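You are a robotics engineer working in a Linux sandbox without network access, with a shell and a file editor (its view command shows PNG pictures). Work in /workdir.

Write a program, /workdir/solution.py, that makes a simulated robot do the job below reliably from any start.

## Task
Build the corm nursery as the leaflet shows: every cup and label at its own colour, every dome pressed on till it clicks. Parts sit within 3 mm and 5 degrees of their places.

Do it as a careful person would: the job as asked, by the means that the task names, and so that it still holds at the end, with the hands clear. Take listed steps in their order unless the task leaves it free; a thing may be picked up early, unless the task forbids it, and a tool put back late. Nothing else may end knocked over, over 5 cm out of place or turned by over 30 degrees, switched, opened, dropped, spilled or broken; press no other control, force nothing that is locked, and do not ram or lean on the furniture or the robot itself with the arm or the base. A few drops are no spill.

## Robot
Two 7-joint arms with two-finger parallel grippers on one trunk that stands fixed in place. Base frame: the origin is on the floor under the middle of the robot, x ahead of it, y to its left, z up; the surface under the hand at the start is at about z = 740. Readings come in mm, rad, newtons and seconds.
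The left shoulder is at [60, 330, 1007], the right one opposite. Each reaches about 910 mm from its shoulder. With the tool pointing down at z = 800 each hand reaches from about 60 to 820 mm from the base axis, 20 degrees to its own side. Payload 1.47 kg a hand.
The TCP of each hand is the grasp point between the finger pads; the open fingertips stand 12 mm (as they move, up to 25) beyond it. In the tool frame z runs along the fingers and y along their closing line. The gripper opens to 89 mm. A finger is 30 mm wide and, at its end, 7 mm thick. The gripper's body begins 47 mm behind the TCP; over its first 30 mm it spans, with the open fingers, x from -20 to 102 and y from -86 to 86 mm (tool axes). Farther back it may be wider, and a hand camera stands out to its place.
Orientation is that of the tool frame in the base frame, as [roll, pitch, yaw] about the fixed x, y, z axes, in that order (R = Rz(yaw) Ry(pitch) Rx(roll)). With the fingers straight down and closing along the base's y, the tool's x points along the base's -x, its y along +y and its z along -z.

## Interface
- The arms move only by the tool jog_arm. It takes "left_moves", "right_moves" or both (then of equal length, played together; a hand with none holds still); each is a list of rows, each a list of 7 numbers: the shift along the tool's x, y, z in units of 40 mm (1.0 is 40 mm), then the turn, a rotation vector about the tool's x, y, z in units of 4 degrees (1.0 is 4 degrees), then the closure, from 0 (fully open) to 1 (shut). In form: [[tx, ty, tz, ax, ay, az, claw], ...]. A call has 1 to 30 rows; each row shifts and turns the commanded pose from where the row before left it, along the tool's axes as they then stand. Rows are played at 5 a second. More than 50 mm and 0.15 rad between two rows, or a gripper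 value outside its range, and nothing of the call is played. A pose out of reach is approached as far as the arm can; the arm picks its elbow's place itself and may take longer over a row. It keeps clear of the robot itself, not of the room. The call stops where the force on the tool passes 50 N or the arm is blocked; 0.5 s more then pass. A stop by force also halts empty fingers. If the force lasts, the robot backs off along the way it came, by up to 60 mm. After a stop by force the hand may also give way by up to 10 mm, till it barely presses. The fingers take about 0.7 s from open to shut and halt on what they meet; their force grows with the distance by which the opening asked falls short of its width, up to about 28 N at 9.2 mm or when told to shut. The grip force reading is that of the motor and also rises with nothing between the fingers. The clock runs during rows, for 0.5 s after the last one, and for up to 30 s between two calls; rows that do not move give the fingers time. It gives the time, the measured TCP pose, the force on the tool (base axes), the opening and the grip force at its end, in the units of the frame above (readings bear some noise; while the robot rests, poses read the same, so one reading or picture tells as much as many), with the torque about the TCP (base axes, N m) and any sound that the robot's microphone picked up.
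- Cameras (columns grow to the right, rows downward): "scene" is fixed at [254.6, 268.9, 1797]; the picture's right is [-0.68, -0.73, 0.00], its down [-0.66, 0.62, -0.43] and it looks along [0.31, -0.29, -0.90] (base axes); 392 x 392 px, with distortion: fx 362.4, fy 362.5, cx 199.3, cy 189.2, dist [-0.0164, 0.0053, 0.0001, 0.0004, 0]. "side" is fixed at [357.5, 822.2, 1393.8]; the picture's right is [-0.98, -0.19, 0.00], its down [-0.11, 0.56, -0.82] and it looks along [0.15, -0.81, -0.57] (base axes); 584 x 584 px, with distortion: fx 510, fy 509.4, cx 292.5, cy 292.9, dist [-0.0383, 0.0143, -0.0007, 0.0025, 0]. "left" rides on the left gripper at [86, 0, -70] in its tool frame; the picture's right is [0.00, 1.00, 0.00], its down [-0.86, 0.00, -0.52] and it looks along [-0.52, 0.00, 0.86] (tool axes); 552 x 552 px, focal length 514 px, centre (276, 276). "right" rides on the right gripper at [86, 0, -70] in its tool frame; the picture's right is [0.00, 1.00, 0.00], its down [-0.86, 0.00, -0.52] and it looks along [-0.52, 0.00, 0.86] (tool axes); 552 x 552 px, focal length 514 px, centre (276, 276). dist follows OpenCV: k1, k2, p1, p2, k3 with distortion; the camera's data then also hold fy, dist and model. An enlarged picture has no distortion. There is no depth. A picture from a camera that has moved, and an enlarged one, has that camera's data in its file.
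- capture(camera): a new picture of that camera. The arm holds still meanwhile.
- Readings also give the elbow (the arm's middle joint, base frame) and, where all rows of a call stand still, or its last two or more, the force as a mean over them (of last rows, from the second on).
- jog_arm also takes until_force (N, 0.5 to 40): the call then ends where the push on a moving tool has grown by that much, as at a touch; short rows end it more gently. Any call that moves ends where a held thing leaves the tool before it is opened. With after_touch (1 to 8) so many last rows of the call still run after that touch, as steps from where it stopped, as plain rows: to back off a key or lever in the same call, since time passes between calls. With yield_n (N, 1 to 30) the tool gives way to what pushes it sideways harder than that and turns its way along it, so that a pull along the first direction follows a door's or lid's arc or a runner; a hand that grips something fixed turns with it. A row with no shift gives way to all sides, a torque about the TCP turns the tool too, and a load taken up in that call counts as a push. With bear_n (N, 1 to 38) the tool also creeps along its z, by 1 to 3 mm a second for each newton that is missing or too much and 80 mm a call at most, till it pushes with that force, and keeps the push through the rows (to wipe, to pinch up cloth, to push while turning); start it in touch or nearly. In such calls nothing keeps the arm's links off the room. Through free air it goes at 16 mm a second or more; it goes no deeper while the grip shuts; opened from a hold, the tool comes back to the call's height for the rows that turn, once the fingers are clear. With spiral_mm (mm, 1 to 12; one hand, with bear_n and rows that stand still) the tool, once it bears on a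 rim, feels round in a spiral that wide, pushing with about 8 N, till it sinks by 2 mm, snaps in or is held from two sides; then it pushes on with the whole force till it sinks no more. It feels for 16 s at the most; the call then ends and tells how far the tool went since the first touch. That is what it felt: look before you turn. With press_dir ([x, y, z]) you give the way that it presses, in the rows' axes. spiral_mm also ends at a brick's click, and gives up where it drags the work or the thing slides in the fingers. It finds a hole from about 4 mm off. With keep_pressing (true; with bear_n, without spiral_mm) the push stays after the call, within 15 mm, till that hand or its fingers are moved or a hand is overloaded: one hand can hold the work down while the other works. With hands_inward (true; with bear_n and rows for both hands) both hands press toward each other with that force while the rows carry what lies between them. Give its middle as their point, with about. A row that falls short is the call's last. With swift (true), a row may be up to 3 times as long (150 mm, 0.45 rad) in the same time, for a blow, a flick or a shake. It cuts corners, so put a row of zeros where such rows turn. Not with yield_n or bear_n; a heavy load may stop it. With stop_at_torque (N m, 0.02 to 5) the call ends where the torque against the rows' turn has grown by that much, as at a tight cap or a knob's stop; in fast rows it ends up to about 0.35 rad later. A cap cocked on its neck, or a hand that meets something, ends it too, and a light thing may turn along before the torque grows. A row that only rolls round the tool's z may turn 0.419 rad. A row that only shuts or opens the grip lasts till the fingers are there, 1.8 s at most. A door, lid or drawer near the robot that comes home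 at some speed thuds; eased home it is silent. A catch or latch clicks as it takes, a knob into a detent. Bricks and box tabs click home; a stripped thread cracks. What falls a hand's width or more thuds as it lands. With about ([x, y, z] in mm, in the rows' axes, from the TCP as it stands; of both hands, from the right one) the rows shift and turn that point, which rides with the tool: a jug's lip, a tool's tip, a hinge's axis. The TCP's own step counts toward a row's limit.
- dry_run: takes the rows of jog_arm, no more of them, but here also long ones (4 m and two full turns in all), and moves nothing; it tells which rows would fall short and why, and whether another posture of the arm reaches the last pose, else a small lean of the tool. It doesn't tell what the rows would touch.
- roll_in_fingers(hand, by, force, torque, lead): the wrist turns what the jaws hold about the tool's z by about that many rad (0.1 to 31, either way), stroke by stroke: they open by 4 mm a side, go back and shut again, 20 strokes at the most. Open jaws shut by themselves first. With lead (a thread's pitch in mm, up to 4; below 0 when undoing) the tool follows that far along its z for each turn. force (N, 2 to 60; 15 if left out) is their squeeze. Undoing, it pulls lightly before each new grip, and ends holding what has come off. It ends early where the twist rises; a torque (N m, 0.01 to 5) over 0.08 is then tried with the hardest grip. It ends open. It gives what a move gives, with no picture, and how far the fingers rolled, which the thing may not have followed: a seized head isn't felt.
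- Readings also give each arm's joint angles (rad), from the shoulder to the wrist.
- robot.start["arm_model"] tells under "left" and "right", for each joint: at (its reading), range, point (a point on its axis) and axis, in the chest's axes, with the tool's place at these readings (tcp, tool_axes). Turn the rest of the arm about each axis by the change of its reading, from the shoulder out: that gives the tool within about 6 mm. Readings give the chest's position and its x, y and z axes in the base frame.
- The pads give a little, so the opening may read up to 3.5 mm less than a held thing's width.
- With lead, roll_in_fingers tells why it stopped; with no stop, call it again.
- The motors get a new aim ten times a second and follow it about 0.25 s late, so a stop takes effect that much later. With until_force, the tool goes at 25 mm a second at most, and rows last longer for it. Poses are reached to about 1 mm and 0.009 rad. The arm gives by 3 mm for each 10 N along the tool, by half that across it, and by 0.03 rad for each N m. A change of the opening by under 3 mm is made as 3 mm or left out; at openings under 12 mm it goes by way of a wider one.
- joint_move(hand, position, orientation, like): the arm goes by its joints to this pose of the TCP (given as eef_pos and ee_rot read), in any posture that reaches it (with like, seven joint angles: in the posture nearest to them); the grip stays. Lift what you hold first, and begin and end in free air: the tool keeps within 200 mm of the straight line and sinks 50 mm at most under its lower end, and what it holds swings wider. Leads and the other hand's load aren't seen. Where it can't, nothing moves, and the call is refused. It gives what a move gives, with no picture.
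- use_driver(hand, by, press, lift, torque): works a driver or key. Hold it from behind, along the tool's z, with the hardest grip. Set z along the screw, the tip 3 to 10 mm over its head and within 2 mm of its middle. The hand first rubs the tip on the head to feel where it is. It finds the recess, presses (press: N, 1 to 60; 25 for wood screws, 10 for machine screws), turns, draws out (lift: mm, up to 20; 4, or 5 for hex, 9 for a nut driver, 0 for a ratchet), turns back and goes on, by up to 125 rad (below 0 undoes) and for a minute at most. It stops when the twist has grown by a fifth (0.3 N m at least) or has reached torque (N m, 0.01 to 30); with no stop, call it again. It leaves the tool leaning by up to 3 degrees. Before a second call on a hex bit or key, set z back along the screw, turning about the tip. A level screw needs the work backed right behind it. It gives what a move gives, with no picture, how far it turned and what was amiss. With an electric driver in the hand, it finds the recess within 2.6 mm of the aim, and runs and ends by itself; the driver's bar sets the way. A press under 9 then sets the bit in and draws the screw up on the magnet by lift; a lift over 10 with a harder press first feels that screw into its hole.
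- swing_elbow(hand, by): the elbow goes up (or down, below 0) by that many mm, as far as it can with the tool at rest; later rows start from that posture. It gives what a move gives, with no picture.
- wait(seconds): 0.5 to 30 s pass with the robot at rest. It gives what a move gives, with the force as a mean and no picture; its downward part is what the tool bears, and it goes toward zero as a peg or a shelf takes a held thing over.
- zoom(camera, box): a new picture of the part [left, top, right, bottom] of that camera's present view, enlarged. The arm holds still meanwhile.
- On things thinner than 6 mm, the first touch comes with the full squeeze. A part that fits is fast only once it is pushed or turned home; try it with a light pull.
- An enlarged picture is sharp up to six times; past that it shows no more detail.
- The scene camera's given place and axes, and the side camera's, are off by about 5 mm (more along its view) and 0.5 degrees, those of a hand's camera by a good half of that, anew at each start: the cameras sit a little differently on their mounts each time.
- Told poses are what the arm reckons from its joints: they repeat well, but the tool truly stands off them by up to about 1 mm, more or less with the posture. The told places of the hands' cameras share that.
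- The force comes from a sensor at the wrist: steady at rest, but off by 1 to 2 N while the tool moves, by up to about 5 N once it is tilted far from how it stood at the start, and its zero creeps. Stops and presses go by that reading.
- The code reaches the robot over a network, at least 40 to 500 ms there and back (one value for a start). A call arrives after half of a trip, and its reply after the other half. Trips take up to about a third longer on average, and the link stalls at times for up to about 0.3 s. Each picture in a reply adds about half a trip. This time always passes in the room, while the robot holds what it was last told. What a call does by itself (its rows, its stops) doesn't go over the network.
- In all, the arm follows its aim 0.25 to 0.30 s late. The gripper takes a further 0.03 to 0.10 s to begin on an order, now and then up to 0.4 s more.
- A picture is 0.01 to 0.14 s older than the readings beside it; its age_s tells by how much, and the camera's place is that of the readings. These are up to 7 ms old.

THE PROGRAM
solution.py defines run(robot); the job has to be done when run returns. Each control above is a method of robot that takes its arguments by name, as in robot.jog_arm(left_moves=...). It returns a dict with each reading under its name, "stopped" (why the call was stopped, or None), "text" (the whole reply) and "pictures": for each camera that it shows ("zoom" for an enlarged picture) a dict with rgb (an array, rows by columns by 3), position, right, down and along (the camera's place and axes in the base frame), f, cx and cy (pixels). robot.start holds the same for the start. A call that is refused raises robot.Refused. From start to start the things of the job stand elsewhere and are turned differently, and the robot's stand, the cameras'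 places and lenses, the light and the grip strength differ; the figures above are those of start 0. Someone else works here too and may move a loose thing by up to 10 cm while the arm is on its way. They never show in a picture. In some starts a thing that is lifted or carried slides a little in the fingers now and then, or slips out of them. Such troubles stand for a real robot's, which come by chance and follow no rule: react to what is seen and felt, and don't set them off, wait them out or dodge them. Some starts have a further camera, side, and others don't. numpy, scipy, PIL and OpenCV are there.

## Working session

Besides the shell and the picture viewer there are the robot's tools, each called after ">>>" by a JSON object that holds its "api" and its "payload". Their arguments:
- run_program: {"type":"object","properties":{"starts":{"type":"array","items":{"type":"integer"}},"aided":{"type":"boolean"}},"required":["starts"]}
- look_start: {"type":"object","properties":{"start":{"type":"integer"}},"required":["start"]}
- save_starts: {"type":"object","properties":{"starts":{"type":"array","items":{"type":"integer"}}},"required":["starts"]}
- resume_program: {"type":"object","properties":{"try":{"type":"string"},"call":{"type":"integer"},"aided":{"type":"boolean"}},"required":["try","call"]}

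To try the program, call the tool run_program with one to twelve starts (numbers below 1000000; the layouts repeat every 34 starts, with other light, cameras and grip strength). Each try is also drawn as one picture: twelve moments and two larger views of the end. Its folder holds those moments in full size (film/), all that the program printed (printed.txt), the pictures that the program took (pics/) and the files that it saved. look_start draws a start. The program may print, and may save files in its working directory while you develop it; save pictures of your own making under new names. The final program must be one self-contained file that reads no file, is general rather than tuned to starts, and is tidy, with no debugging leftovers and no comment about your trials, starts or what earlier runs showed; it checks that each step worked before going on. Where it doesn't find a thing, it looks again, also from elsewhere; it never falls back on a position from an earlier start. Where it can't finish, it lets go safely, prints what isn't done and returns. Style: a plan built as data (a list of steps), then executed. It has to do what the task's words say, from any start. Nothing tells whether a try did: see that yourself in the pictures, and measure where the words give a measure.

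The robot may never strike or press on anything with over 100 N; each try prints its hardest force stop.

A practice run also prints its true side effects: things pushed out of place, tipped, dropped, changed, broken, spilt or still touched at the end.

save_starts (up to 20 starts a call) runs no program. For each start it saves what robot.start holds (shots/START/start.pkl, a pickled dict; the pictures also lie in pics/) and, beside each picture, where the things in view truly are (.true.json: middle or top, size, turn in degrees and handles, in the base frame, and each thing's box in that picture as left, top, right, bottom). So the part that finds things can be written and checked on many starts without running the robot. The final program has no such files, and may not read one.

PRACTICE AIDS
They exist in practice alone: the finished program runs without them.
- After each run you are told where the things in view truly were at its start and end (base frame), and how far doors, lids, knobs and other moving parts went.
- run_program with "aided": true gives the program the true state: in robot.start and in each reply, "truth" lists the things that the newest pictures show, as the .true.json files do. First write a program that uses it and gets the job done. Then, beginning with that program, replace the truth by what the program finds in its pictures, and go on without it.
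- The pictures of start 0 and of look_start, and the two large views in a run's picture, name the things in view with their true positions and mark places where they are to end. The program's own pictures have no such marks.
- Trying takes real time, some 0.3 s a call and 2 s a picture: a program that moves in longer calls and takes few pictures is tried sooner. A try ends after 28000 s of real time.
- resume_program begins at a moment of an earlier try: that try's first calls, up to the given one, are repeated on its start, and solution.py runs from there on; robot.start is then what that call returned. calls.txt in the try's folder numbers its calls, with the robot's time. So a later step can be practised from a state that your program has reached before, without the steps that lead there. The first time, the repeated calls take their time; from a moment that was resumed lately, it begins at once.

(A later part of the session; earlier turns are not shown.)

```bash
cd /workdir && sed -n 1,420p src/g_job.py
```

```text
# ---------------------------------------------------------------- the plan

DECK_FOOT = BASE_FLOOR + LEG_SHOULDER
CUP_FOOT = DECK_FOOT + DECK_PLATE - CUP_FLANGE

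# For each kind of part: how far over its seat it first meets the nursery, and the pushes (N) tried to bring it home.
SEATING = {"leg": (14, (10, 12, 15)), "deck": (9, (8, 12, 15)), "cup": (27, (5, 8)),
           "dome": (8, (10, 21, 30)), "label": (22, (6, 10, 12))}


@dataclass(frozen=True)
class Step:
    """One entry of the plan; a part's seat is given in the frame of the nursery's base."""
    name: str
    action: str
    kind: str = None
    seat: tuple = None
    colour: str = None


def build_plan():
    rings = [(f"{colour} cup {n}", colour, x, y) for colour, row in RINGS.items() for n, (x, y) in enumerate(row, 1)]
    return [
        Step("measure the cameras and find the parts", "prepare"),
        *[Step(f"leg {n} on its peg", "fit", "leg", (x, y, BASE_FLOOR)) for n, (x, y) in enumerate(PEGS, 1)],
        Step("deck on the legs", "fit", "deck", (0, 0, DECK_FOOT)),
        *[Step(f"{cup} in its ring", "fit", "cup", (x, y, CUP_FOOT), colour) for cup, colour, x, y in rings],
        *[Step(f"dome on {cup}", "fit", "dome", (x, y, CUP_FOOT + CUP_STEP)) for cup, _, x, y in rings],
        *[Step(f"{colour} label in its socket", "fit", "label", (x, y, DECK_FOOT + DECK_PLATE), colour)
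          for colour, (x, y) in SOCKETS.items()],
        Step("look over the finished nursery", "sign_off"),
    ]


# ---------------------------------------------------------------- the table, and getting about over it

SURVEY_SPOTS = ((470, 330, 21), (720, 330, 30), (710, 50, 30), (470, 50, 21))
SURVEY_HEIGHT, FREE_AIR = 1250.0, 1020.0
CLOSE_UPS = ((-75, 12), (0, 36), (75, 12), (0, 0))


class Table:
    """Knows what stands where, and moves the arms between the things."""

    def __init__(self, robot, plan):
        self.plan, self.done = plan, []
        self.arms = [Arm(robot, side) for side in ("left", "right")]
        self.views, self.backdrops, self.tints = [], None, {}
        self.base, self.stand, self.loose = None, None, []
        self.doubted, self.last_mishap = None, Pose(np.zeros(3))
        self.clutter = Relief(np.full(MAP_SHAPE, TABLE))

    def seat(self, step):
        return self.base.carry(Thing(vec(*step.seat), kind=step.kind, colour=step.colour))

    def fitted(self, but=None):
        return [self.seat(step) for step in self.done if step.kind and step is not but]

    def things(self, but=None):
        return [thing for thing in (self.base, self.stand, *self.loose, *self.fitted()) if thing not in (None, but)]

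    def neighbours(self, part):
        return [thing for thing in self.things(but=part) if apart(thing, part) < 130 or thing.kind == "deck"]

    def wanted(self):
        return Counter((step.kind, step.colour) for step in self.plan if step.kind and step not in self.done)

    def use(self, arm):
        """Takes the other arm out of the way."""
        for other in self.arms:
            if other is not arm and np.linalg.norm(other.tool.place - other.rest.place) > 20:
                self.travel(other, other.rest)

    def swing(self, arm, goal):
        """Lifts the hand into free air and brings it over the goal by the joints, which unwinds the arm."""
        level = max(FREE_AIR, arm.aim.place[2] + self.rise_needed(arm, [arm.aim], 40) + 70)
        over = arm.within_reach(goal.moved(UP * max(FREE_AIR - goal.place[2], 0)))
        for stop in (arm.aim.moved(UP * max(level - arm.aim.place[2], 0)), arm.rest):
            try:
                arm.move(stop)
            except Trouble:
                if self.rise_needed(arm, [arm.tool], 40) > -55:
                    raise
            if arm.take_posture(over) or arm.take_posture(arm.rest):
                return
        arm.stuck = False

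    def rise_needed(self, arm, poses, margin):
        """How far the poses must rise for the hand and its load to pass over everything."""
        points = np.vstack([hand_points(arm.opening, FULL_OPENING * (1 - arm.claw)), *([arm.held.skin] if arm.held else [])])
        points = np.vstack([pose.point(points) for pose in poses])
        return max(Relief.of_things(self.things()).overlap(points, margin), self.clutter.overlap(points, 0) - margin)

    def travel(self, arm, goal):
        """Goes up, across and down to the goal; the hand is held upright where it can't cross tilted."""
        if arm.wound_up or not arm.held and max(arm.aim.place[2], goal.place[2]) > FREE_AIR + 50:
            self.swing(arm, goal)
        start = arm.aim
        stops = [pose.moved(UP * (min(start.place[2], goal.place[2]) - pose.place[2])) for pose in (start, goal)]
        if not all(arm.reaches(pose.moved(UP * 60), 0.0) for pose in arm.path(*stops)):
            stops[1:1] = [arm.within_reach(Pose(pose.place, tool_axes(pose.yaw, 0))) for pose in stops if pose.lean < 150]
        route = [pose for pair in zip(stops, stops[1:]) for pose in arm.path(*pair, step=12.0)]
        level = stops[0].place[2] + max(self.rise_needed(arm, [stops[0], *route], 22) + 18, 0)
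        arm.move(*[pose.moved(UP * max(level - pose.place[2], 0)) for pose in (start, *stops[1:-1], goal)], goal)

    def hover(self, arm, pose, least):
        """Travels to where the hand stands clear above the pose, and takes a picture there."""
        self.travel(arm, arm.within_reach(pose.moved(UP * max(least, self.rise_needed(arm, [pose], 22) + 14))))
        view = arm.look()
        sort_colours(view, self.tints[arm])
        return view

    def back_off(self, arm):
        lift = max(self.rise_needed(arm, [arm.tool], 10) + 14, 35)
        arm.move(arm.aim.moved(UP * (arm.tool.place[2] + lift - arm.aim.place[2])))

    def close_ups(self, point, distance, arm=None):
        """Pictures of the point from several sides."""
        arm = arm or self.arms[int(point[1] < 0)]
        self.use(arm)
        arm.claw, views = 0.0, []
        for side, tilt in CLOSE_UPS:
            poses = (aimed_at(point, distance, arm.bearing(point) + side * 0.97 ** abs(n), tilt + 3 * n)
                     for n in sorted(range(-10, 20), key=abs))
            views += [self.hover(arm, pose, 0) for pose in [pose for pose in poses if arm.strain(pose) < 3][:1]]
        if len(views) < 2:
            raise Trouble("the camera can't be brought over the place")
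        return views

    def scan(self):
        """Takes pictures of the whole table from above."""
        self.views = []
        for arm in self.arms:
            self.use(arm)
            arm.claw, views = 0.0, []
            for x, y, tilt in SURVEY_SPOTS:
                self.travel(arm, aimed_at(vec(x, arm.sign * y, SURVEY_HEIGHT), 0, 0, tilt))
                views.append(arm.look())
            self.tints[arm] = wood_tint(views)
            for view in views:
                sort_colours(view, self.tints[arm])
            self.views += views

    def measure_mounts(self):
        wood, _, purple, grey = mosaic(self.views, TABLE + DECK_PLATE)
        deck, count = find_deck(wood, purple, grey), len(SURVEY_SPOTS)
        for arm, views in ((self.arms[1], self.views[count:]), (self.arms[0], self.views[:count])):
            arm.mount_error = measure_mount(self.close_ups(deck.place, 290, arm), deck)
            for view in views:
                view.set_mount(arm.mount_error)

    def find_nursery(self):
        """Finds the base, by the deck once that is on."""
        if self.wanted()["deck", None]:
            wood, green, _, _ = mosaic(self.views, TABLE + BASE_FLOOR)
            base = confirm(self.views, find_green_plate("base", wood, green), 5, 3)
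            turned = self.base and abs(wrap(base.yaw - self.base.yaw)) > 90
            return replace(base, axes=turn(UP, 180 * bool(turned)) @ base.axes)
        wood, _, purple, grey = mosaic(self.views, TABLE + DECK_FOOT + DECK_PLATE)
        on_deck = [self.base.relate(part) for part in self.fitted() if part.kind in ("cup", "label")]
        decks = [confirm(self.views, replace(guess.moved(UP * DECK_FOOT), kind="deck"), 8, 3,
                         others=[guess.carry(part) for part in on_deck])
                 for guess in (self.base, find_deck(wood, purple, grey))]
        return replace(max(decks, key=lambda deck: deck.match).moved(-UP * DECK_FOOT), kind="base")

    def take_stock(self):
        """Finds the nursery and all that stands upright on the table in the pictures of the last scan."""
        views, wanted, base = self.views, self.wanted(), self.find_nursery()
        wood, green, purple, grey = mosaic(views, TABLE + BASE_FLOOR)
        stand = confirm(views, find_green_plate("stand", wood, green), 2, 4)
        if min(base.match, stand.match) < 0.25:
            raise Trouble("the nursery's base or the labels' stand wasn't found")
        self.base, self.stand, self.loose = base, stand, []
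        if wanted["deck", None]:
            self.loose += [deck for deck in [confirm(views, find_deck(wood, purple, grey), 6, 3)] if deck.match > 0.7]
        self.loose += find_round_parts(views, wanted, self.things())
        self.loose += find_labels(views, self.stand, [colour for colour in SOCKETS if wanted["label", colour]])
        if self.doubted:
            self.loose = [part for part in self.loose if part.sort != self.doubted.sort or apart(part, self.doubted) > 6]
        self.backdrops = self.backdrops or [find_backdrop(view, self.things()) for view in views]
        self.clutter = Relief.of_clutter(find_clutter(views, self.things()))

    def hints(self, views, backdrops, kind, colour):
        """Where the patch of a part that isn't accounted for may be, likeliest first."""
        things = self.things()
        if kind == "deck":
            layers = [(height, *mosaic(views, TABLE + height)) for height in (4, 16, 28, 40)]
            decks = [find_deck(wood, purple, grey).moved(UP * height) for height, wood, _, purple, grey in layers]
            return sorted(decks, key=lambda deck: -deck.match)[:1]
        evidence = [patch_evidence(view, things, kind, colour) * (1 - mask)[..., None] for view, mask in zip(views, backdrops)]
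        relief = Relief.of_things(things)
        floor, ceiling = np.minimum(relief.widened(0), TABLE + DECK_FOOT + DECK_PLATE), relief.widened(30) + 60
        hints = [Thing(place, kind=kind, colour=colour, match=mark)
                 for mark, place in find_patches(views, evidence, kind, floor, ceiling)]
        return sorted(hints, key=lambda hint: -hint.match * (1 + (apart(hint, self.last_mishap) < 160)))

    def search(self, kind, colour):
        """Looks closely, from several sides, wherever a missing part may lie."""
        for hint in self.hints(self.views, self.backdrops, kind, colour)[:4]:
            views = self.close_ups(hint.place, 320 if kind == "deck" else 230)
            nearer = [near for near in self.hints(views, [1 - view.free for view in views], kind, colour)
                      if apart(near, hint) < 40]
            part = find_pose(views, (nearer or [hint])[0], self.neighbours(hint))
            if part.match > 0.48 and not any(old.kind == kind and np.linalg.norm(old.place - part.place) < 12
                                             for old in self.things()):
                self.loose.append(part)
                self.clutter = Relief.of_clutter(find_clutter(self.views, self.things()))
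                return
        raise Trouble(f"a {kind} wasn't found")

    def holds(self, views, step):
        """Whether the pictures show the step's part in its seat."""
        seat = self.seat(step)
        others = [thing for thing in (self.base, *self.fitted(but=step)) if apart(thing, seat) < 160]
        fit = settle(views, sweep(views, seat, (2, 2, 0, 0, 0, 0), others), (2, 2, 2, 3, 3, 0), others)
        return fit.match > 0.4 and np.linalg.norm(fit.place - seat.place) < 3.0 and fit.lean < 4.0

    def measure_nursery(self, views, others=()):
        """Finds the nursery again, close to where it was."""
        fitted = self.fitted()
        deck = next((part for part in fitted if part.kind == "deck"), None)
        guess = deck or replace(self.base, kind="frame" if len(fitted) == len(PEGS) else "base")
        hiding = [*others, *[part for part in fitted if part is not deck and guess.kind != "frame"]]
        fit = locate(views, guess, 6, 2 if deck or len(views) > 1 else 0, hiding)
        if fit.match < 0.45:
            raise Trouble("the nursery isn't where it was")
        self.base = fit.carry(guess.relate(self.base))

    def inspect(self):
        """Takes the steps whose parts have left their seats off the list of those done."""
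        has_deck = not self.wanted()["deck", None]
        steps = [step for step in self.done if step.kind and (step.kind == "leg") != has_deck]
        if not steps:
            return []
        views = self.close_ups(self.base.place + UP * DECK_FOOT, 330)
        self.measure_nursery(views)
        doubtful = [step for step in steps if not self.holds(views, step)]
        undone = [step for step in doubtful if not self.holds(self.close_ups(self.seat(step).place + UP * 30, 220), step)]
        self.done = [step for step in self.done if step not in undone]
        return undone

    def find_all(self):
        """Accounts for every part, in the pictures of the last scan or in closer ones."""
        self.take_stock()
        self.inspect()
        for kind, colour in (self.wanted() - Counter(part.sort for part in self.loose)).elements():
            self.search(kind, colour)


# ---------------------------------------------------------------- handling the parts

TRIES, DETOURS, DETOUR_COST, DRAG_LENGTH = 8, 2, 45.0, 48.0


@dataclass
class Way:
    """Which arm takes which part, and the tool's pose in the frame of the part and of its seat."""
    cost: float
    arm: Arm
    part: Thing
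    hold: Hold
    pick: Pose
    put: Pose = None


class Builder(Table):
    """Does the steps of the plan."""

    def ways(self, part, hold, tilts):
        relief = Relief.of_things(self.things(but=part))
        for arm in self.arms:
            for tilt in tilts:
                cost, pick = best_grip(arm, part, hold, tilt, hold.gap, relief, self.clutter)
                if pick:
                    yield tilt, Way(cost - arm.sign * part.place[1] / 1000 + 3 * arm.shortfalls, arm, part, hold, pick)

    def candidates(self, step):
        """The loose parts that suit the step; one that has strayed comes before the others."""
        parts = [part for part in self.loose if part.sort == (step.kind, step.colour)]
        return [part for part in parts if part.stray][:1] or parts

    def best_slot(self, arm, label, hold, tilt):
        """The cost, the grip and the place in the stand's frame of the best free slot for the label."""
        relief, labels = Relief.of_things(self.things(but=label)), [part for part in self.loose if part.kind == "label"]
        slots = [Thing(vec(*slot), kind="label", colour=label.colour) for slot in STAND_SLOTS]
        return min(((*best_grip(arm, self.stand.carry(slot), hold, tilt, hold.release, relief, self.clutter), slot)
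                    for slot in slots if all(apart(self.stand.carry(slot), other) > 10 for other in labels)),
                   key=lambda option: option[0], default=(np.inf, None, None))

    def righting_cost(self, way, tilt):
        """How hard it will be to stand up a part that is held at this tilt."""
        if way.part.kind == "label":
            return min(self.best_slot(way.arm, way.part, way.hold, tilt)[0], 30)
        most = TIPPING_LEAN[way.part.kind]
        tool = Pose(np.zeros(3), tool_axes(0, tilt - np.clip(tilt, -most, most)))
        foot = tool.carry(way.part.carry(way.pick).relate(way.part)).lowest
        grounded = tool.point(hand_points(way.hold.width))[:, 2].min() < foot + 1.0
        return 30.0 if grounded or tool.lean < 112 else (tilt / 60) ** 2

    def choose_way(self, step):
        """The best way of a part to its seat or, failing that, to a better place on the table."""
        parts, seat, hold = self.candidates(step), self.seat(step), FITTING_HOLDS[step.kind]
        relief = Relief.of_things(self.things(but=parts[0] if len(parts) == 1 else None))
        puts = {(arm, tilt): best_grip(arm, seat, hold, tilt, hold.release, relief, self.clutter)
                for arm in self.arms for tilt in FITTING_TILTS}
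        ways = [replace(way, cost=way.cost + puts[way.arm, tilt][0] + tilt / 12, put=puts[way.arm, tilt][1])
                for part in parts if part.lean < 45 for tilt, way in self.ways(part, hold, FITTING_TILTS)]
        if min((way.cost for way in ways), default=np.inf) > DETOUR_COST:
            ways += [replace(way, cost=way.cost + DETOUR_COST + extra + self.righting_cost(way, tilt))
                     for part in parts for other, tilts, extra in shifting_holds(part)
                     for tilt, way in self.ways(part, other, tilts)]
        return min((way for way in ways if way.cost < np.inf), key=lambda way: way.cost, default=None)

    def look_closely(self, view, part):
        fit = locate([view], part, 8, 4 * (part.kind in ("deck", "label") or part.lean > 45), self.neighbours(part))
        if fit.match < (0.7 if part.kind == "deck" else 0.4) or not (part.stray or likeness(view, fit) > 0.3):
            raise Trouble(f"the {part.kind} isn't where it was")
        return fit

    def pick(self, way):
        arm, hold, kind = way.arm, way.hold, way.part.kind
        self.use(arm)
        arm.claw, self.doubted = 0.0, way.part
        part = self.look_closely(self.hover(arm, way.part.carry(way.pick), 45), way.part)
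        pose = part.carry(way.pick)
        arm.claw = 1 - (hold.width + hold.gap) / FULL_OPENING
        height = arm.aim.place[2] - pose.place[2]
        arm.move(pose.moved(UP * height))
        grazing = Relief.of_things(self.things(but=way.part)).overlap(pose.point(hand_points(hold.width)), 0) > -2.0
        touched = arm.lower(height - 8 * grazing, 5.0, 5.0) or grazing and arm.lower(14, 1.5, 3.0)
        if touched and arm.tool.place[2] - pose.place[2] > 3.0:
            raise Trouble(f"the hand met something on its way to the {kind}")
        arm.set_opening(0)
        if not arm.grips(hold.width):
            raise Trouble(f"the fingers didn't close on the {kind}")
        self.loose.remove(way.part)
        held = arm.tool.relate(part)
        arm.held = held.moved((0, -held.point((hold.centre, 0, hold.low))[1], 0))
        arm.hold, arm.origin, self.doubted = hold, part, None

    def measure_load(self, view, arm):
        """Finds how the part sits in the fingers; it may have slid."""
        if not arm.grips(arm.hold.width):
            raise Trouble(f"the {arm.held.kind} slipped out of the fingers")
        load, frame, pivot = arm.load, arm.tool.axes, arm.tool.point((0, 0, tip_depth(arm.hold.width) - 7))
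        play = (2, 0.5, 2, 0.7, 1.5, 1.0 * (load.kind == "deck"))
        guesses = load, sweep([view], load, (9, 0, 9, 0, 12, 0), frame=frame, pivot=pivot)
        kept, slid = (settle([view], guess, play, frame=frame, pivot=pivot) for guess in guesses)
        arm.held = arm.tool.relate(slid if slid.match > kept.match + 0.12 else kept)

    def measure_seat(self, view, step, load):
        """The step's seat as it shows in a picture taken over it."""
        if step.kind != "deck":
            self.measure_nursery([view], [load])
        seat = self.seat(step)
        if step.kind == "leg":
            peg = locate([view], replace(seat, kind="peg"), 3, 0, [load])
            return seat.moved((peg.place - seat.place) * (peg.match > 0.4))
        if step.kind == "dome":
            cup = Thing(seat.place - UP * CUP_STEP, kind="cup")
            deck = next(part for part in self.fitted() if part.kind == "deck")
            return seat.moved(settle([view], cup, (1, 1, 0, 0, 0, 0), [load, deck]).place - cup.place)
        return seat

    def insert(self, arm, seat):
        """Brings the held part down into the seat; tells whether it got as deep as it should."""
        spin = arm.load.yaw - seat.yaw
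        spin = spin if arm.hold.sides is ALL_ROUND else 180 * round(spin / 180)
        goal = replace(seat, axes=turn(UP, spin) @ seat.axes).carry(arm.held.inverse())
        (entry, pushes), height = SEATING[seat.kind], arm.aim.place[2] - goal.place[2]
        arm.move(goal.moved(UP * height))
        if arm.lower(height - entry - 6, 5.0, 5.0):
            return False
        arm.move(goal.moved(UP * (entry + 6) + (goal.place - arm.tool.place) * (0.6, 0.6, 0)))
        arm.sounds = ""
        if not arm.lower(entry + 13, 2.0, 4.0):
            return False
        for push in pushes:
            if not arm.grips(arm.hold.width):
                return False
            arm.press(push, 10)
            deep = arm.tool.place[2] - goal.place[2] < 2.0 + 1.5 * (seat.kind == "dome")
            if arm.heard_snap if seat.kind == "dome" and deep else deep or seat.kind == "dome":
                break
        return deep

    def let_go(self, arm):
        """Opens the fingers and lifts the hand off the part, which is given back as it then stands."""
        part, arm.held = arm.load, None
        arm.set_opening(arm.hold.width + arm.hold.release)
        return part

    def put(self, arm, pose, measure_seat):
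        """Carries the held part to the pose and brings it home in the seat that measure_seat finds there."""
        kind = arm.held.kind
        for _ in range(3):
            view = self.hover(arm, pose.moved(turn(UP, pose.yaw) @ vec(-22 * (kind != "deck"), 0, 0)), SEATING[kind][0] + 12)
            self.measure_load(view, arm)
            if self.insert(arm, measure_seat(view)):
                return self.let_go(arm)
            self.back_off(arm)
        raise Trouble(f"the {kind} doesn't go home")

    def resting_attitudes(self, arm):
        """Attitudes of the tool, each with its cost, that stand its load up or leave it as it lay."""
        options = [(arm.origin.axes @ arm.held.axes.T, 20)]
        if arm.held.kind in TIPPING_LEAN:
            most = TIPPING_LEAN[arm.held.kind]
            leans = (0, most / 2, most) if abs(arm.held_tilt) > 30 else (0,)
            options = options * bool(arm.origin.lean > 45) + [
                (tool_axes(0, arm.held_tilt - np.sign(arm.held_tilt) * lean), 6 * lean / most) for lean in leans]
        return options

    def free_places(self, arm, near):
        """Poses of the tool that leave its load on a bare part of the table, best first."""
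        relief, found = Relief.of_things(self.things()), []
        points = hand_points(arm.hold.width, arm.hold.width + arm.hold.release)
        spots = [vec(x, y, TABLE) for x in range(320, 801, 20) for y in range(-480, 481, 20)]
```

```bash
cd /workdir && sed -n 420,610p src/g_job.py; cat src/f_room.py
```

```text
        spots = [vec(x, y, TABLE) for x in range(320, 801, 20) for y in range(-480, 481, 20)]
        spots = sorted([vec(*near.place[:2], TABLE), *spots], key=lambda spot: np.linalg.norm(spot - near.place))
        for (axes, extra), spin in product(self.resting_attitudes(arm), range(0, 360, 20)):
            pose = Pose(np.zeros(3), turn(UP, spin + arm.tool.yaw - heading(axes[:, 0])) @ axes)
            load, margin = pose.carry(arm.held), 8 if arm.held.kind == "deck" else 26
            foot = vec(*load.place[:2], max(min(load.lowest, pose.point(points)[:, 2].min() - 1.2), load.lowest - 4.0))
            pose, cloud = pose.moved(-foot), load.skin - foot + UP
            bare = (spot for spot in spots if max(ground.overlap(cloud + spot, margin) for ground in (relief, self.clutter)) < 0)
            for spot in islice((spot for spot in bare if arm.reaches(pose.moved(spot))), 12):
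                cost = pose_cost(arm, pose.moved(spot), points, relief, self.clutter) + np.linalg.norm(spot - near.place) / 80
                if load.lean > 45:
                    regrip = Pose(vec(*(spot + pose.place)[:2], TABLE + 34), tool_axes(heading(load.axes[:, 2]), -35))
                    cost += min(pose_cost(arm, regrip, points, relief, self.clutter), 60)
                found.append((cost + extra + abs(wrap(spin)) / 120, pose.moved(spot)))
        return [pose for cost, pose in sorted(found, key=lambda pair: pair[0]) if cost < np.inf]

    def return_label(self, arm):
        """Puts the held label into a free slot of the stand, if the hand gets to one."""
        _, grip, slot = self.best_slot(arm, arm.held, arm.hold, arm.held_tilt)
        if grip is None:
            return None

        def measure_slot(view):
            labels = [part for part in self.loose if part.kind == "label"]
            self.stand = locate([view], self.stand, 5, 3, [arm.load, *labels])
            return self.stand.carry(slot)
        self.put(arm, self.stand.carry(slot).carry(grip), measure_slot)
        return self.stand.carry(slot)

    def stand_on_table(self, arm, near):
        """Leaves the held part on a bare place, upright if the arm can turn it so."""
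        places = self.free_places(arm, near)
        while places:
            meant = places[0].carry(arm.held)
            self.measure_load(self.hover(arm, places[0], 25), arm)
            pose = meant.moved(UP * (arm.load.place[2] - meant.place[2])).carry(arm.held.inverse())
            if arm.reaches(pose):
                arm.move(pose)
            if arm.lower(arm.load.lowest - TABLE + 8, 3.0, 3.0) and arm.load.lowest < TABLE + 8:
                part = self.let_go(arm)
                upright = replace(part, place=vec(*part.place[:2], TABLE), axes=turn(UP, part.yaw), stray=False)
                return upright if part.lean < 45 else part
            self.back_off(arm)
            places = [other for other in places if apart(other, places[0]) > 70]
        raise Trouble(f"there is no room to set the {arm.held.kind} down")

    def set_down(self, arm, near):
        """Stands the held part on the table, or a label in the stand."""
        part = arm.held.kind == "label" and self.return_label(arm) or self.stand_on_table(arm, near)
        self.loose.append(part)
        self.back_off(arm)
        if part.stray:
            raise Trouble(f"the {part.kind} had to be laid down another way round")

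    def drag(self, part):
        """Rolls a lying part into the open under the tips of the shut fingers."""
        relief, skin, options = Relief.of_things(self.things(but=part)), part.skin, []
        top = skin[skin[:, 2] > skin[:, 2].max() - 1.5].mean(0)
        for yaw in heading(part.axes[:, 2]) + np.arange(0, 360, 30):
            way = turn(UP, yaw)[:, 0]
            crowding = sum(max(ground.overlap(skin + length * way, margin), 0) for ground in (relief, self.clutter)
                           for length in (15, 25, 35) for margin in (0, 6, 12))
            for arm, side, tilt in product(self.arms, (yaw, yaw + 180), (0, 15, 30)):
                axes = tool_axes(side, tilt)
                pose = Pose(top - 12 * way - tip_depth(0) * axes[:, 2] + UP * 15 * np.sin(np.radians(tilt)), axes)
                cost = sum(pose_cost(arm, end, hand_points(0), relief, self.clutter)
                           for end in (pose.moved(UP * 2), pose.moved(UP * 2 + DRAG_LENGTH * way)))
                options.append((cost + crowding + tilt + 60 * abs(way @ part.axes[:, 2]), arm, pose, way))
        cost, arm, pose, way = min(options, key=lambda option: option[0])
        if cost < np.inf:
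            self.use(arm)
            arm.claw = 1.0
            self.travel(arm, pose.moved(UP * 20))
            if arm.lower(28, 2.0, 2.5):
                arm.press(4, 20, DRAG_LENGTH * way)
            self.back_off(arm)

    def empty_hands(self):
        """Sets down whatever is still held and lifts the hands clear."""
        for arm in self.arms:
            if arm.held and arm.grips(arm.hold.width):
                self.back_off(arm)
                self.set_down(arm, arm.origin)
            elif arm.claw > 0:
                arm.held = None
                arm.set_opening(max(arm.opening, 0) + 8)
                self.back_off(arm)
            arm.claw = 0.0

    # ---- the actions of the plan

    def prepare(self, step):
        for arm in self.arms:
            self.swing(arm, arm.rest)
        self.scan()
        self.measure_mounts()
        self.find_all()

    def open_way(self, step):
        """A way of a part straight to its seat; if there is none, the part is first stood up or moved."""
        for _ in range(DETOURS + 1):
            way, part = self.choose_way(step), self.candidates(step)[0]
            if way is None:
                if part.lean > 45:
                    self.drag(part)
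                break
            if way.put:
                return way
            self.pick(way)
            self.set_down(way.arm, way.part if way.part.stray else self.seat(step))
        raise Trouble(f"no hand gets both to a {step.kind} and to its seat")

    def fit(self, step):
        way = self.open_way(step)
        arm = way.arm
        if step.kind == "deck":
            self.measure_nursery(self.close_ups(self.base.place + UP * DECK_FOOT, 300, arm))
        self.pick(way)
        part = self.put(arm, self.seat(step).carry(way.put), lambda view: self.measure_seat(view, step, arm.load))
        if step.kind == "deck" and abs(wrap(part.yaw - self.base.yaw)) > 90:
            self.base = replace(self.base, axes=turn(UP, 180) @ self.base.axes)
        if step.kind == "dome" and not arm.heard_snap:
            self.back_off(arm)
            raise Trouble("the dome didn't click")
        self.done.append(step)
        self.back_off(arm)
        arm.claw = 0.0
        view = self.hover(arm, replace(arm.tool, place=vec(*arm.tool.place[:2], self.seat(step).carry(way.put).place[2])), 45)
        if not self.holds([view], step):
            raise Trouble(f"the {step.kind} doesn't show in its seat")

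    def sign_off(self, step):
        undone = self.inspect()
        if undone:
            raise Trouble("not in place: " + ", ".join(step.name for step in undone))
        self.use(None)

    def execute(self, refusal):
        """Works through the plan; after any trouble it takes stock anew and goes on from the first open step."""
        troubles, lost = Counter(), False
        while step := next((step for step in self.plan if step not in self.done), None):
            try:
                if lost:
                    self.empty_hands()
                    if step.action != "prepare":
                        self.scan()
                        self.find_all()
                    lost = False
                    continue
                getattr(self, step.action)(step)
                if step not in self.done:
                    self.done.append(step)
            except (Trouble, refusal) as trouble:
                print(f"{step.name}: {trouble}")
                arm = max(self.arms, key=lambda arm: apart(arm.tool, arm.rest))
                arm.snags.append(arm.tool)
                self.last_mishap = arm.tool
                troubles[step], lost = troubles[step] + 1, True
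                if troubles[step] >= TRIES:
                    return

    def release(self, arm):
        """Lowers a part that couldn't be set down in a better place till it rests on something, and lets go."""
        if arm.held:
            arm.lower(arm.load.lowest - TABLE + 8, 3.0, 3.0)
            self.let_go(arm)
            self.back_off(arm)

    def stand_down(self, refusal):
        """Leaves the hands empty and clear, as far as that can be done."""
        for action, *arguments in ((self.empty_hands,), *[(self.release, arm) for arm in self.arms], (self.use, None)):
            try:
                action(*arguments)
            except (Trouble, refusal) as trouble:
                print(f"while clearing the hands: {trouble}")


def run(robot):
    plan = build_plan()
    builder = Builder(robot, plan)
    builder.execute(robot.Refused)
    builder.stand_down(robot.Refused)
    open_steps = [step.name for step in plan if step not in builder.done]
    print("Not done: " + "; ".join(open_steps) if open_steps else "The nursery is built.")


# ---------------------------------------------------------------- room for the hand


@dataclass(frozen=True)
class Hold:
    """How a part is held."""
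    width: float         # between the pads
    low: float           # of the fingertips' lowest corner, over the part's foot
    sides: tuple         # of the part on which the camera may be
    release: float       # by which the fingers open to let it go
    centre: float = 0.0  # of the grip, along the part's x
    gap: float = 18.0    # by which the fingers are open as they come down
    aside: float = 0.0   # by which the pads are off the part's middle

    def pose(self, side, tilt):
        """The tool's pose in the part's frame."""
        axes, slant = tool_axes(side, tilt), np.sin(np.radians(tilt))
        tips = vec(self.centre, 0, self.low) + turn(UP, side) @ vec(9 * slant + self.aside, 0, 15 * abs(slant))
        return Pose(tips - tip_depth(self.width) * axes[:, 2], axes)


ALL_ROUND = tuple(range(0, 360, 10))
FITTING_HOLDS = {
    "leg": Hold(16, 13, ALL_ROUND, 14),
    "deck": Hold(20, 8, (90, 270), 16, HANDLE),
    "cup": Hold(50, 29.5, ALL_ROUND, 8),
    "dome": Hold(16, 44, ALL_ROUND, 18),
    "label": Hold(3, 58, (0, 180), 14),
}
RIGHTING_HOLDS = {
    "leg": [Hold(16, low, ALL_ROUND, 14) for low in (3, 11)],
    "cup": [Hold(50, low, ALL_ROUND, 14) for low in (20, 28)],
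    "dome": [Hold(50, low, ALL_ROUND, 14) for low in (-4, 3, 12)],
    "label": [Hold(44, low, (90, 270), 10) for low in (42, 50, 58)],
}
GRIP_STRETCH = {"leg": (6, 25), "cup": (31, 37), "dome": (6, 21), "label": (56, 72)}
FITTING_TILTS, RIGHTING_TILTS = (0, 8, 14, 20, 26, 32, 40), tuple(range(-60, 181, 10))
TIPPING_LEAN = {"leg": 10, "deck": 10, "cup": 20, "dome": 25}


def shifting_holds(part):
    """Holds, each with its tilts and its extra cost, for a part that is only to be moved or stood up."""
    if part.lean > 45 and part.kind in RIGHTING_HOLDS:
        return [(replace(hold, gap=gap), RIGHTING_TILTS, cost)
                for hold in RIGHTING_HOLDS[part.kind] for gap, cost in ((18, 0), (8, 3))]
    return [(replace(FITTING_HOLDS[part.kind], gap=gap, aside=aside), (-20, -10, *FITTING_TILTS), cost)
            for gap, aside, cost in ((18, 0, 0), (8, 0, 3), (8, -9, 5), (8, 9, 5))]


def hand_points(*openings):
    """Points on the hand's skin in the tool's frame, with the fingers at each of the openings."""
    boxes = [((-25, -50, -60), (25, 50, -47), 17), ((-40, -50, -150), (40, 50, -75), 25),
             ((75, -15, -98), (108, 15, -65), 15), ((-57, -20, -118), (-40, 20, -80), 20),
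             ((-55, -55, -260), (55, 55, -150), 37)]
    for opening in openings:
        y, tip = opening / 2, tip_depth(opening)
        finger = [((-15, y, tip - 40), (15, y + 7, tip), 8), ((-10, y + 7, tip - 38), (10, y + 14, tip - 9), 10),
                  ((-10, y + 7, tip - 52), (10, y + 19, tip - 38), 14), ((-8, y + 19, tip - 66), (8, y + 30, tip - 53), 16),
                  ((-8, y + 30, tip - 85), (8, y + 42, tip - 66), 19)]
        boxes += finger + [((a[0], -b[1], a[2]), (b[0], -a[1], b[2]), gap) for a, b, gap in finger]
    return np.vstack([box_points(*box) for box in boxes])


class Relief:
    """A map of heights, to tell how far points lie under them."""

    def __init__(self, heights):
        self.maps = {0: heights.astype(np.float32)}

    @classmethod
    def of_things(cls, things):
        heights = np.full(MAP_SHAPE, TABLE)
        for thing in things:
            for cloud in corners(thing):
                cells = np.round(16 * (cloud[:, 1::-1] - MAP_CORNER[::-1]) / MAP_CELL).astype(np.int32)
                inside = cv2.fillConvexPoly(np.zeros(MAP_SHAPE, np.uint8), cv2.convexHull(cells), 1, shift=4) > 0
                heights[inside] = np.maximum(heights[inside], cloud[:, 2].max())
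        return cls(heights)

    @classmethod
    def of_clutter(cls, cells):
        """Unknown things are taken to be the taller the wider they are."""
        inward = MAP_CELL * cv2.distanceTransform(cells, cv2.DIST_L2, 3)
        return cls(TABLE + np.minimum(np.minimum(8 * inward, 60 + 2 * inward), 260))

    def widened(self, margin):
        if margin not in self.maps:
            self.maps[margin] = cv2.dilate(self.maps[0], (np.hypot(*stencil(margin)) <= margin + 0.5).astype(np.uint8))
        return self.maps[margin]

    def overlap(self, points, margin):
        """How far the points must rise to clear all that lies within the margin of them."""
        cells = np.clip(np.round((points[:, :2] - MAP_CORNER) / MAP_CELL).astype(int), 0, np.array(MAP_SHAPE) - 1)
        return float((self.widened(margin)[cells[:, 0], cells[:, 1]] - points[:, 2]).max())


def pose_cost(arm, pose, points, relief, clutter):
    """How awkward it is to bring the hand straight down to this pose; infinite where it can't be done."""
    points = pose.point(points)
    if pose.lean < 100 or relief.overlap(points, 0) > -1.0:
        return np.inf
    strain = max(arm.strain(pose), arm.strain(pose.moved(UP * 90), 6.0))
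    if strain == np.inf:
        return np.inf
    tight = sum(cost * (relief.overlap(points, margin) > -1.0) for margin, cost in ((2, 20), (4, 6), (8, 2), (14, 0.7)))
    crowded = sum(cost * np.clip(clutter.overlap(points, margin) / 20, 0, 3) for margin, cost in ((0, 10), (12, 3), (26, 1)))
    snagged = sum(6 * (apart(pose, snag) < 30 and np.trace(pose.axes.T @ snag.axes) > 2.8) for snag in arm.snags)
    return tight + crowded + snagged + strain + (wrap(pose.yaw) / 120) ** 2


def bite(pose, thing, hold):
    """How far within the pads' rim the fingers take a lying part's axis."""
    x, _, z = pose.local(thing.point(np.outer(np.linspace(*GRIP_STRETCH[thing.kind], 9), UP))).T
    return np.minimum(15 - np.abs(x), tip_depth(hold.width) - z).max() + 4.0 * (thing.kind == "label")


def best_grip(arm, thing, hold, tilt, gap, relief, clutter):
    """The cost and the tool's pose, in the thing's frame, of the best way to have the hand on it at this tilt."""
    points, best = hand_points(hold.width, hold.width + gap), (np.inf, None)
    for side in hold.sides:
        pose, cost = thing.carry(hold.pose(side, tilt)), 0.0
        if abs(pose.axes[2, 1]) > 0.6:
            continue
        if thing.lean > 45 and thing.kind in GRIP_STRETCH:
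            pose = pose.moved(UP * max(relief.overlap(pose.point(points), 0) + 1.2, 0.0))
            depth = bite(pose, thing, hold)
            cost = max(8 - depth, 0) if depth > 3 else np.inf
        cost += pose_cost(arm, pose, points, relief, clutter) + 10 * abs(pose.axes[2, 1])
        if cost < best[0]:
            best = cost, thing.relate(pose)
    return best
```

```bash
cd /workdir && cat src/e_find.py
```

```text
# ---------------------------------------------------------------- finding things on the table

MAP_CORNER, MAP_CELL, MAP_SHAPE = vec(170, -660), 2.0, (400, 660)
WOOD_TINT = vec(-0.26, -0.27)
COLOURS = ("wood", "green", "purple", "white")


def ramp(value, none, full):
    return np.clip((value - none) / (full - none), 0, 1)


def wood_tint(views):
    """The table's colour in these pictures, as (green less red, blue less green)."""
    tints = np.vstack([np.diff(view.light[:360:4, ::4].reshape(-1, 3)) for view in views])
    tint = np.median(tints[tints.sum(1) < np.percentile(tints.sum(1), 60)], axis=0)
    return np.median(tints[np.linalg.norm(tints - tint, axis=1) < 0.12], axis=0)


def sort_colours(view, tint):
    """Tells for each pixel how much it is each of COLOURS (white stands for all greys), how green and how bright."""
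    a, b = np.moveaxis(np.diff(cv2.GaussianBlur(view.light, (0, 0), 0.8)) - tint + WOOD_TINT, -1, 0)
    green = ramp(a, 0.10, 0.20) * ramp(b, 0.02, -0.04)
    purple = ramp(b, 0.17, 0.29) * ramp(a, -0.02, -0.10)
    wood = ramp(a + b, -0.22, -0.34) * ramp(a, 0.0, -0.08)
    view.shades = np.dstack([wood, green, purple, np.clip(1 - wood - green - purple, 0, 1)]).astype(np.float32)
    view.greenness, view.bright = a, view.grey - np.average(view.grey, weights=wood + 1e-3)


def map_points(height):
    rows, columns = np.indices(MAP_SHAPE)
    return np.dstack([MAP_CORNER[0] + MAP_CELL * rows, MAP_CORNER[1] + MAP_CELL * columns, np.full(MAP_SHAPE, height)])


def flatten(view, image, height):
    """The image laid onto the table's map at this height, and how far it shows each cell."""
    to_camera = view.axes.T @ np.array([(0, MAP_CELL, 0), (MAP_CELL, 0, 0), vec(*MAP_CORNER, height) - view.eye]).T
    lens = np.array([[view.f, 0, view.centre[0] - 0.5], [0, view.f, view.centre[1] - 0.5], [0, 0, 1]])
    return [cv2.warpPerspective(layer.astype(np.float32), lens @ to_camera, MAP_SHAPE[::-1],
                                flags=cv2.INTER_LINEAR | cv2.WARP_INVERSE_MAP) for layer in (image, view.free)]


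def stencil(reach, yaw=0.0):
    """The x and y of the map's cells round a thing turned by yaw, in the thing's frame."""
    steps = np.arange(-int(reach / MAP_CELL), int(reach / MAP_CELL) + 1) * MAP_CELL
    x, y = np.meshgrid(steps, steps, indexing="ij")
    c, s = np.cos(np.radians(yaw)), np.sin(np.radians(yaw))
    return c * x + s * y, c * y - s * x


def mean_under(image, mask):
    return cv2.filter2D(image, -1, (mask / mask.sum()).astype(np.float32), borderType=cv2.BORDER_CONSTANT)


def ring_mean(image, inner, outer):
    radius = np.hypot(*stencil(outer))
    return mean_under(image, (radius >= inner) & (radius <= outer))


def summits(score, least, spacing):
    """The x and y of the score's peaks, best first."""
    size = 2 * int(spacing / MAP_CELL) + 1
    score = cv2.GaussianBlur(score, (0, 0), 0.7)
    cells = np.argwhere((score >= cv2.dilate(score, np.ones((size, size)))) & (score > least))
    return [MAP_CORNER + MAP_CELL * cell for cell in sorted(cells, key=lambda c: -score[tuple(c)])[:14]]


def best_pose(kind, score_at, yaws):
    """The thing at the place and yaw where score_at(yaw) peaks."""
    best = None
    for yaw in yaws:
        score = score_at(yaw)
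        cell = np.unravel_index(np.argmax(score), MAP_SHAPE)
        if best is None or score[cell] > best.match:
            place = vec(*(MAP_CORNER + MAP_CELL * vec(*cell)), TABLE)
            best = Thing(place, turn(UP, yaw), kind, match=float(score[cell]))
    return best


def find_green_plate(kind, wood, green):
    _, _, half_x, half_y, _, _ = ROOM[kind][0]

    def score_at(yaw):
        x, y = stencil(np.hypot(half_x, half_y) + 16, yaw)
        outside = np.maximum(np.abs(x) - half_x, np.abs(y) - half_y)
        return mean_under(green, outside < 0) + mean_under(wood - green, (outside > 4) & (outside < 14)) - 1
    return best_pose(kind, score_at, np.arange(0, 180, 4))


def find_deck(wood, purple, grey):
    def score_at(yaw):
        x, y = stencil(150, yaw)
        near = {colour: np.min([np.hypot(x - a, y - b) for a, b in row], 0) for colour, row in RINGS.items()}
        plate = (np.abs(x) < 130) & (np.abs(y) < 64) & (near["white"] > 23) & (near["purple"] > 30)
        return (mean_under(purple, np.abs(near["purple"] - 25) < 3) + mean_under(grey, plate)
                - mean_under(grey, near["white"] < 16)) / 2
    return best_pose("deck", score_at, np.arange(0, 360, 4))


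def round_candidates(view):
    """Places in one picture where a cup, a dome or a leg may stand."""
    flat, seen = flatten(view, view.shades, TABLE + 46)
    wood, _, purple, grey = np.moveaxis(flat * seen[..., None], -1, 0).copy()
    filled = ring_mean(seen - wood, 6, 17)
    for colour, rim in (("purple", purple), ("white", grey)):
        score = ring_mean(rim, 20, 24) + filled - 1 - 0.5 * ring_mean(rim, 29, 33)
        yield from (Thing(vec(*at, TABLE), kind="cup", colour=colour) for at in summits(score, 0.5, 20))
    flat, seen = flatten(view, view.shades[..., 1].copy(), TABLE + 51)
    score = ring_mean(flat * seen, 0, 7) - 2 * ring_mean(flat * seen, 14, 20)
    yield from (Thing(vec(*at, TABLE), kind="dome") for at in summits(score, 0.4, 15))
    flat, seen = flatten(view, np.dstack([view.grey, view.shades[..., 0]]), TABLE + 17)
    light, wood = np.moveaxis(flat, -1, 0).copy()
    around = ring_mean(light * seen, 16, 22) / (ring_mean(seen, 16, 22) + 1e-3)
    score = (around - ring_mean(light, 0, 6)) * ring_mean(1 - wood, 0, 6) * (ring_mean(seen, 0, 8) > 0.99)
    score *= ring_mean(wood * seen + 1 - seen, 16, 26) > 0.35
    yield from (Thing(vec(*at, TABLE), kind="leg") for at in summits(score, 0.12, 12))



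def mosaic(views, height):
    """The colours of the whole table as they lie at this height, one map for each of COLOURS."""
    total, count = np.zeros(MAP_SHAPE + (4,), np.float32), np.zeros(MAP_SHAPE, np.float32)
    for view in views:
        flat, seen = flatten(view, view.shades, height)
        total += flat * seen[..., None]
        count += seen
    return np.moveaxis(total / np.maximum(count, 1)[..., None], -1, 0).copy()


def corners(thing, margin=0.0):
    """For each block of the room that the thing takes, points round its foot and its top."""
    out = circle(np.zeros(3), 1.0, 1.0)[0]
    return [thing.point(np.vstack([vec(x, y, z) + np.sign(out + 1e-9) * (half_x, half_y, 0) + (rounding + margin) * out
                                   for z in (0, top)]))
            for x, y, half_x, half_y, rounding, top in ROOM[thing.kind]]


def band(thing, inner, outer, height):
    """Points in a flat ring round the thing's axis."""
    return thing.point(np.vstack([circle(UP * height, radius, 2.0)[0] for radius in np.linspace(inner, outer, 4)]))


def likeness(view, thing):
    """How far the thing's colours and grain in the picture are those of its kind, from 0 to 1."""
    grain = np.abs(view.grey - cv2.GaussianBlur(view.grey, (0, 0), 2.5 * view.pixels_per_mm(thing.place)))
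    if thing.kind == "cup":
        rim = view.mean_at(view.shades, band(thing, 21, 24, 43))[COLOURS.index(thing.colour)]
        return ramp(rim, 0.3, 0.7) * ramp(view.mean_at(grain, band(thing, 6, 16, 45)), 0.055, 0.095)
    if thing.kind == "dome":
        knob = band(thing, 1, 5.5, 55)
        return ramp(view.mean_at(view.shades, knob)[1], 0.4, 0.8) * ramp(view.mean_at(grain, knob), 0.09, 0.045)
    if thing.kind == "leg":
        body = np.vstack([band(thing, 1, 6, height) for height in (8, 18, 28)])
        darkness = view.mean_at(view.grey, band(thing, 13, 22, 0), [thing]) - view.mean_at(view.grey, body)
        return ramp(darkness, 0.1, 0.35) * ramp(view.mean_at(view.shades, body)[3], 0.5, 0.85)
    if thing.kind == "label":
        edge = thing.point(line(vec(-21, 0, 77), vec(21, 0, 77), 2.0)[0])
        return ramp(view.mean_at(view.shades, edge)[COLOURS.index(thing.colour)], 0.2, 0.6)
    return 1.0


def stands_free(view, thing):
    """How far a round thing has bare table round it, from 0 to 1."""
    radius = ROOM[thing.kind][0][4]
    return ramp(view.mean_at(view.shades, band(thing, radius + 5, radius + 14, 0), [thing])[0], 0.35, 0.85)


def confirm(views, thing, reach, swing=0.0, tests=(likeness,), others=()):
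    """The thing as it best fits the views; its match is the mean over those that show it well."""
    seen = np.array([view.shows(np.vstack(corners(thing))).mean() for view in views])
    views = [view for view, share in zip(views, seen) if share > 0.85 * seen.max()]
    if not views:
        return replace(thing, match=0.0)
    fits = [locate([view], thing, reach, swing, others) for view in views]
    best = max(fits, key=lambda fit: fit.match)
    marks = [fit.match * np.prod([test(view, fit) for test in tests]) if fit.match > 0.3 and apart(fit, best) < 5 else 0
             for view, fit in zip(views, fits)]
    return replace(best, match=float(np.mean(marks) + max(marks)) / 2)


def apart(thing, other):
    return np.linalg.norm((thing.place - other.place)[:2])


def covers(thing, other, margin):
    """Whether the other stands within the margin round the thing's foot."""
    _, _, half_x, half_y, rounding, _ = ROOM[thing.kind][0]
    return np.linalg.norm(np.maximum(np.abs(thing.local(other.place)[:2]) - (half_x, half_y), 0)) < rounding + margin


def find_round_parts(views, wanted, taken):
    """Up to as many of each (kind, colour) as are wanted, standing on the table beside the taken things."""
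    tried = []
    for guess in (guess for view in views for guess in round_candidates(view)):
        known = any(old.sort == guess.sort and apart(old, guess) < 6 for old in tried)
        if wanted[guess.sort] and not known and not any(covers(thing, guess, 3) for thing in taken):
            tried.append(guess)
    found = []
    fits = [confirm(views, guess, 5, tests=(likeness, stands_free)) for guess in tried]
    for fit in sorted(fits, key=lambda fit: -fit.match - 0.3 * (fit.kind == "cup" and fit.match > 0.5)):
        alike = sum(old.sort == fit.sort for old in found)
        crowded = any(covers(old, fit, ROOM[fit.kind][0][4] - 5) for old in found)
        if fit.match > (0.3 if fit.kind == "dome" else 0.42) and alike < wanted[fit.sort] and not crowded:
            found.append(fit)
    return found


def find_labels(views, stand, colours_wanted):
    found = []
    for colour in colours_wanted:
        slots = [stand.carry(Thing(vec(*slot), kind="label", colour=colour)) for slot in STAND_SLOTS]
        found.append(max((confirm(views, slot, 4, 3) for slot in slots), key=lambda fit: fit.match))
    return [label for label in found if label.match > 0.25]


def strange_pixels(view, things):
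    """Where the picture shows neither the table nor one of the things."""
    known = view.cover(points for thing in things for points in corners(thing, 5.0))
    return (view.shades[..., 0] < 0.5) * (1 - known)


def find_backdrop(view, things):
    """Where the picture shows something that is too big to be a part."""
    _, labels, boxes, _ = cv2.connectedComponentsWithStats(strange_pixels(view, things).astype(np.uint8))
    big = np.r_[False, boxes[1:, 2:4].max(1) > 110]
    return cv2.dilate(big[labels].astype(np.float32), np.ones((9, 9)))


def find_clutter(views, things):
    """The map's cells where something else than the known things hides the table."""
    strange, bare = np.zeros(MAP_SHAPE, bool), np.zeros(MAP_SHAPE, bool)
    for view in views:
        flat, seen = flatten(view, np.dstack([view.shades[..., 0], strange_pixels(view, things)]), TABLE)
        bare |= (seen > 0.99) & (flat[..., 0] > 0.5)
        strange |= (seen > 0.99) & (flat[..., 1] > 0.5)
    return cv2.morphologyEx((strange & ~bare).astype(np.uint8), cv2.MORPH_OPEN, np.ones((4, 4), np.uint8))


# ---------------------------------------------------------------- finding a part that has fallen

# The patch of colour by which a part is told: its height over the part's foot, its radius, and how low it can lie.
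PATCH = {"leg": (17, 7, 7), "cup": (26, 20, 22), "dome": (24, 20, 20), "label": (60, 16, 2), "deck": (4, 40, 4)}


def look_alikes(things, kind, colour):
    """Clouds of points round whatever else shows the colour of this part's patch."""
    for thing in things:
        if thing.kind == "deck" and colour:
            for x, y in RINGS[colour]:
                rims = [circle(vec(x, y, DECK_PLATE), radius, radius / 3)[0] for radius in (20, 30)]
                yield from thing.point(np.stack([*rims, *np.roll(rims, 1, axis=1)], 1))
            yield corners(thing, 3.0)[2 + list(SOCKETS).index(colour)]
        elif thing.kind not in ("base", "deck") and (colour != "purple" or thing.colour == colour):
            yield from corners(thing, 3.0) * ((kind, thing.kind) != ("dome", "cup"))


def patch_evidence(view, things, kind, colour):
    """For each pixel, how much it has the colour of the part's patch, and whether it can tell at all."""
    def cover(*kinds):
        return view.cover(points for thing in things if thing.kind in kinds for points in corners(thing, 3.0))

    told = 1 - view.cover(look_alikes(things, kind, colour))
    if kind == "dome":
        nursery, plate = cover("deck", "cup"), cover("deck") > cover("cup", "dome")
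        tinge = ramp(view.greenness - np.median(view.greenness[plate]), 0.025, 0.06) if plate.any() else 0.0
        shown = np.where(nursery, tinge, 1 - view.shades[..., 0])
        told *= 1 - cover("base") * view.shades[..., 1]
    elif colour == "purple":
        shown = view.shades[..., 2]
    elif colour == "white":
        shown = view.shades[..., 3] * ramp(view.bright - 0.45 * cover("deck"), -0.15, 0.15)
    else:
        shown = view.shades[..., 3] * ramp(view.bright, -0.1, -0.35)
    return np.dstack([shown * told, told])


def find_patches(views, evidence, kind, floor, ceiling):
    """Marks and places in space, between the floor's and the ceiling's heights, where the views agree on the part's colour."""
    _, radius, lowest = PATCH[kind]
    best, heights = np.zeros(MAP_SHAPE, np.float32), np.zeros(MAP_SHAPE)
    for height in TABLE + np.arange(lowest, 160, 3):
        flats = [flatten(view, layer, height) for view, layer in zip(views, evidence)]
        total = sum(flat * seen[..., None] for flat, seen in flats)
        shown, told = np.moveaxis(cv2.GaussianBlur(total, (0, 0), 0.6 * radius / MAP_CELL), -1, 0)
        score = (shown / (told + 0.6) - 3e-4 * (height - floor)) * (floor + lowest <= height) * (height < ceiling)
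        heights[score > best], best = height, np.maximum(best, score)
    cells = [(at, tuple(np.round((at - MAP_CORNER) / MAP_CELL).astype(int))) for at in summits(best, 0.12, 24)]
    return [(float(best[cell]), vec(*at, heights[cell])) for at, cell in cells]


def attitudes(kind):
    """Ways in which a part may lie, some 15 degrees apart."""
    if kind == "label":
        return [turn(UP, yaw) @ turn((1, 0, 0), roll) for yaw in range(0, 360, 15) for roll in (0, 30, 60, 75, 90, 110)]
    return [turn(UP, yaw) @ turn((0, 1, 0), lean) for lean in range(0, 121 if kind == "leg" else 181, 15)
            for yaw in np.linspace(0, 360, max(1, round(24 * np.sin(np.radians(lean)))), endpoint=False)]


def refit(views, thing, others, reach):
    """Fits the thing in all its freedoms, from a pose that is good to about the reach."""
    round_part = thing.kind not in ("label", "deck")
    swing = reach * (0.7 if thing.kind == "deck" else 2.0)
    for freedoms in (sweep, settle, settle):
        thing = freedoms(views, thing, (reach, reach, reach, swing, swing, swing * (not round_part)), others,
                         thing.axes, thing.point((0, 0, PATCH[thing.kind][0])))
    if round_part and thing.lean > 0.1:
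        thing = replace(thing, axes=turn(UP, heading(thing.axes[:, 2])) @ turn((0, 1, 0), thing.lean))
    return thing


def exposure(views, thing, others):
    """The share of the thing's edges that the others leave in view."""
    shown, whole = (sum(len(view.outline(thing, hiding)[0]) for view in views) for hiding in (others, ()))
    return shown / max(whole, 1)


def find_pose(views, rough, others):
    """How a part lies, from pictures of it from several sides and the rough place of its patch."""
    if rough.kind == "deck":
        ways = [rough.axes @ turn(UP, yaw) @ turn((0, 1, 0), pitch) @ turn((1, 0, 0), roll)
                for yaw in (-5, 0, 5) for pitch in range(-21, 22, 7) for roll in range(-36, 37, 9)]
    else:
        ways = attitudes(rough.kind)
    guesses = [replace(rough, place=rough.place - axes[:, 2] * PATCH[rough.kind][0], axes=axes) for axes in ways]
    reach, frame = min(PATCH[rough.kind][1] + 3, 20), np.diag([1.0, 1.0, 3.0])
    tried = [sweep(views, guess.moved(UP * max(TABLE - guess.lowest, 0)), (reach, reach, reach / 4, 0, 0, 0), others, frame,
                   step=4.0) for guess in guesses]
    fits = [refit(views, guess, others, 4) for guess in sorted(tried, key=lambda guess: -guess.match)[:10]]
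    fits = [fit for fit in fits if fit.lowest > TABLE - 4 and exposure(views, fit, others) > 0.45]
    best = max(fits, key=lambda fit: fit.match, default=replace(rough, match=0.0))
    return replace(best, axes=turn(UP, best.yaw) if best.lean < 3 else best.axes, stray=True)
```

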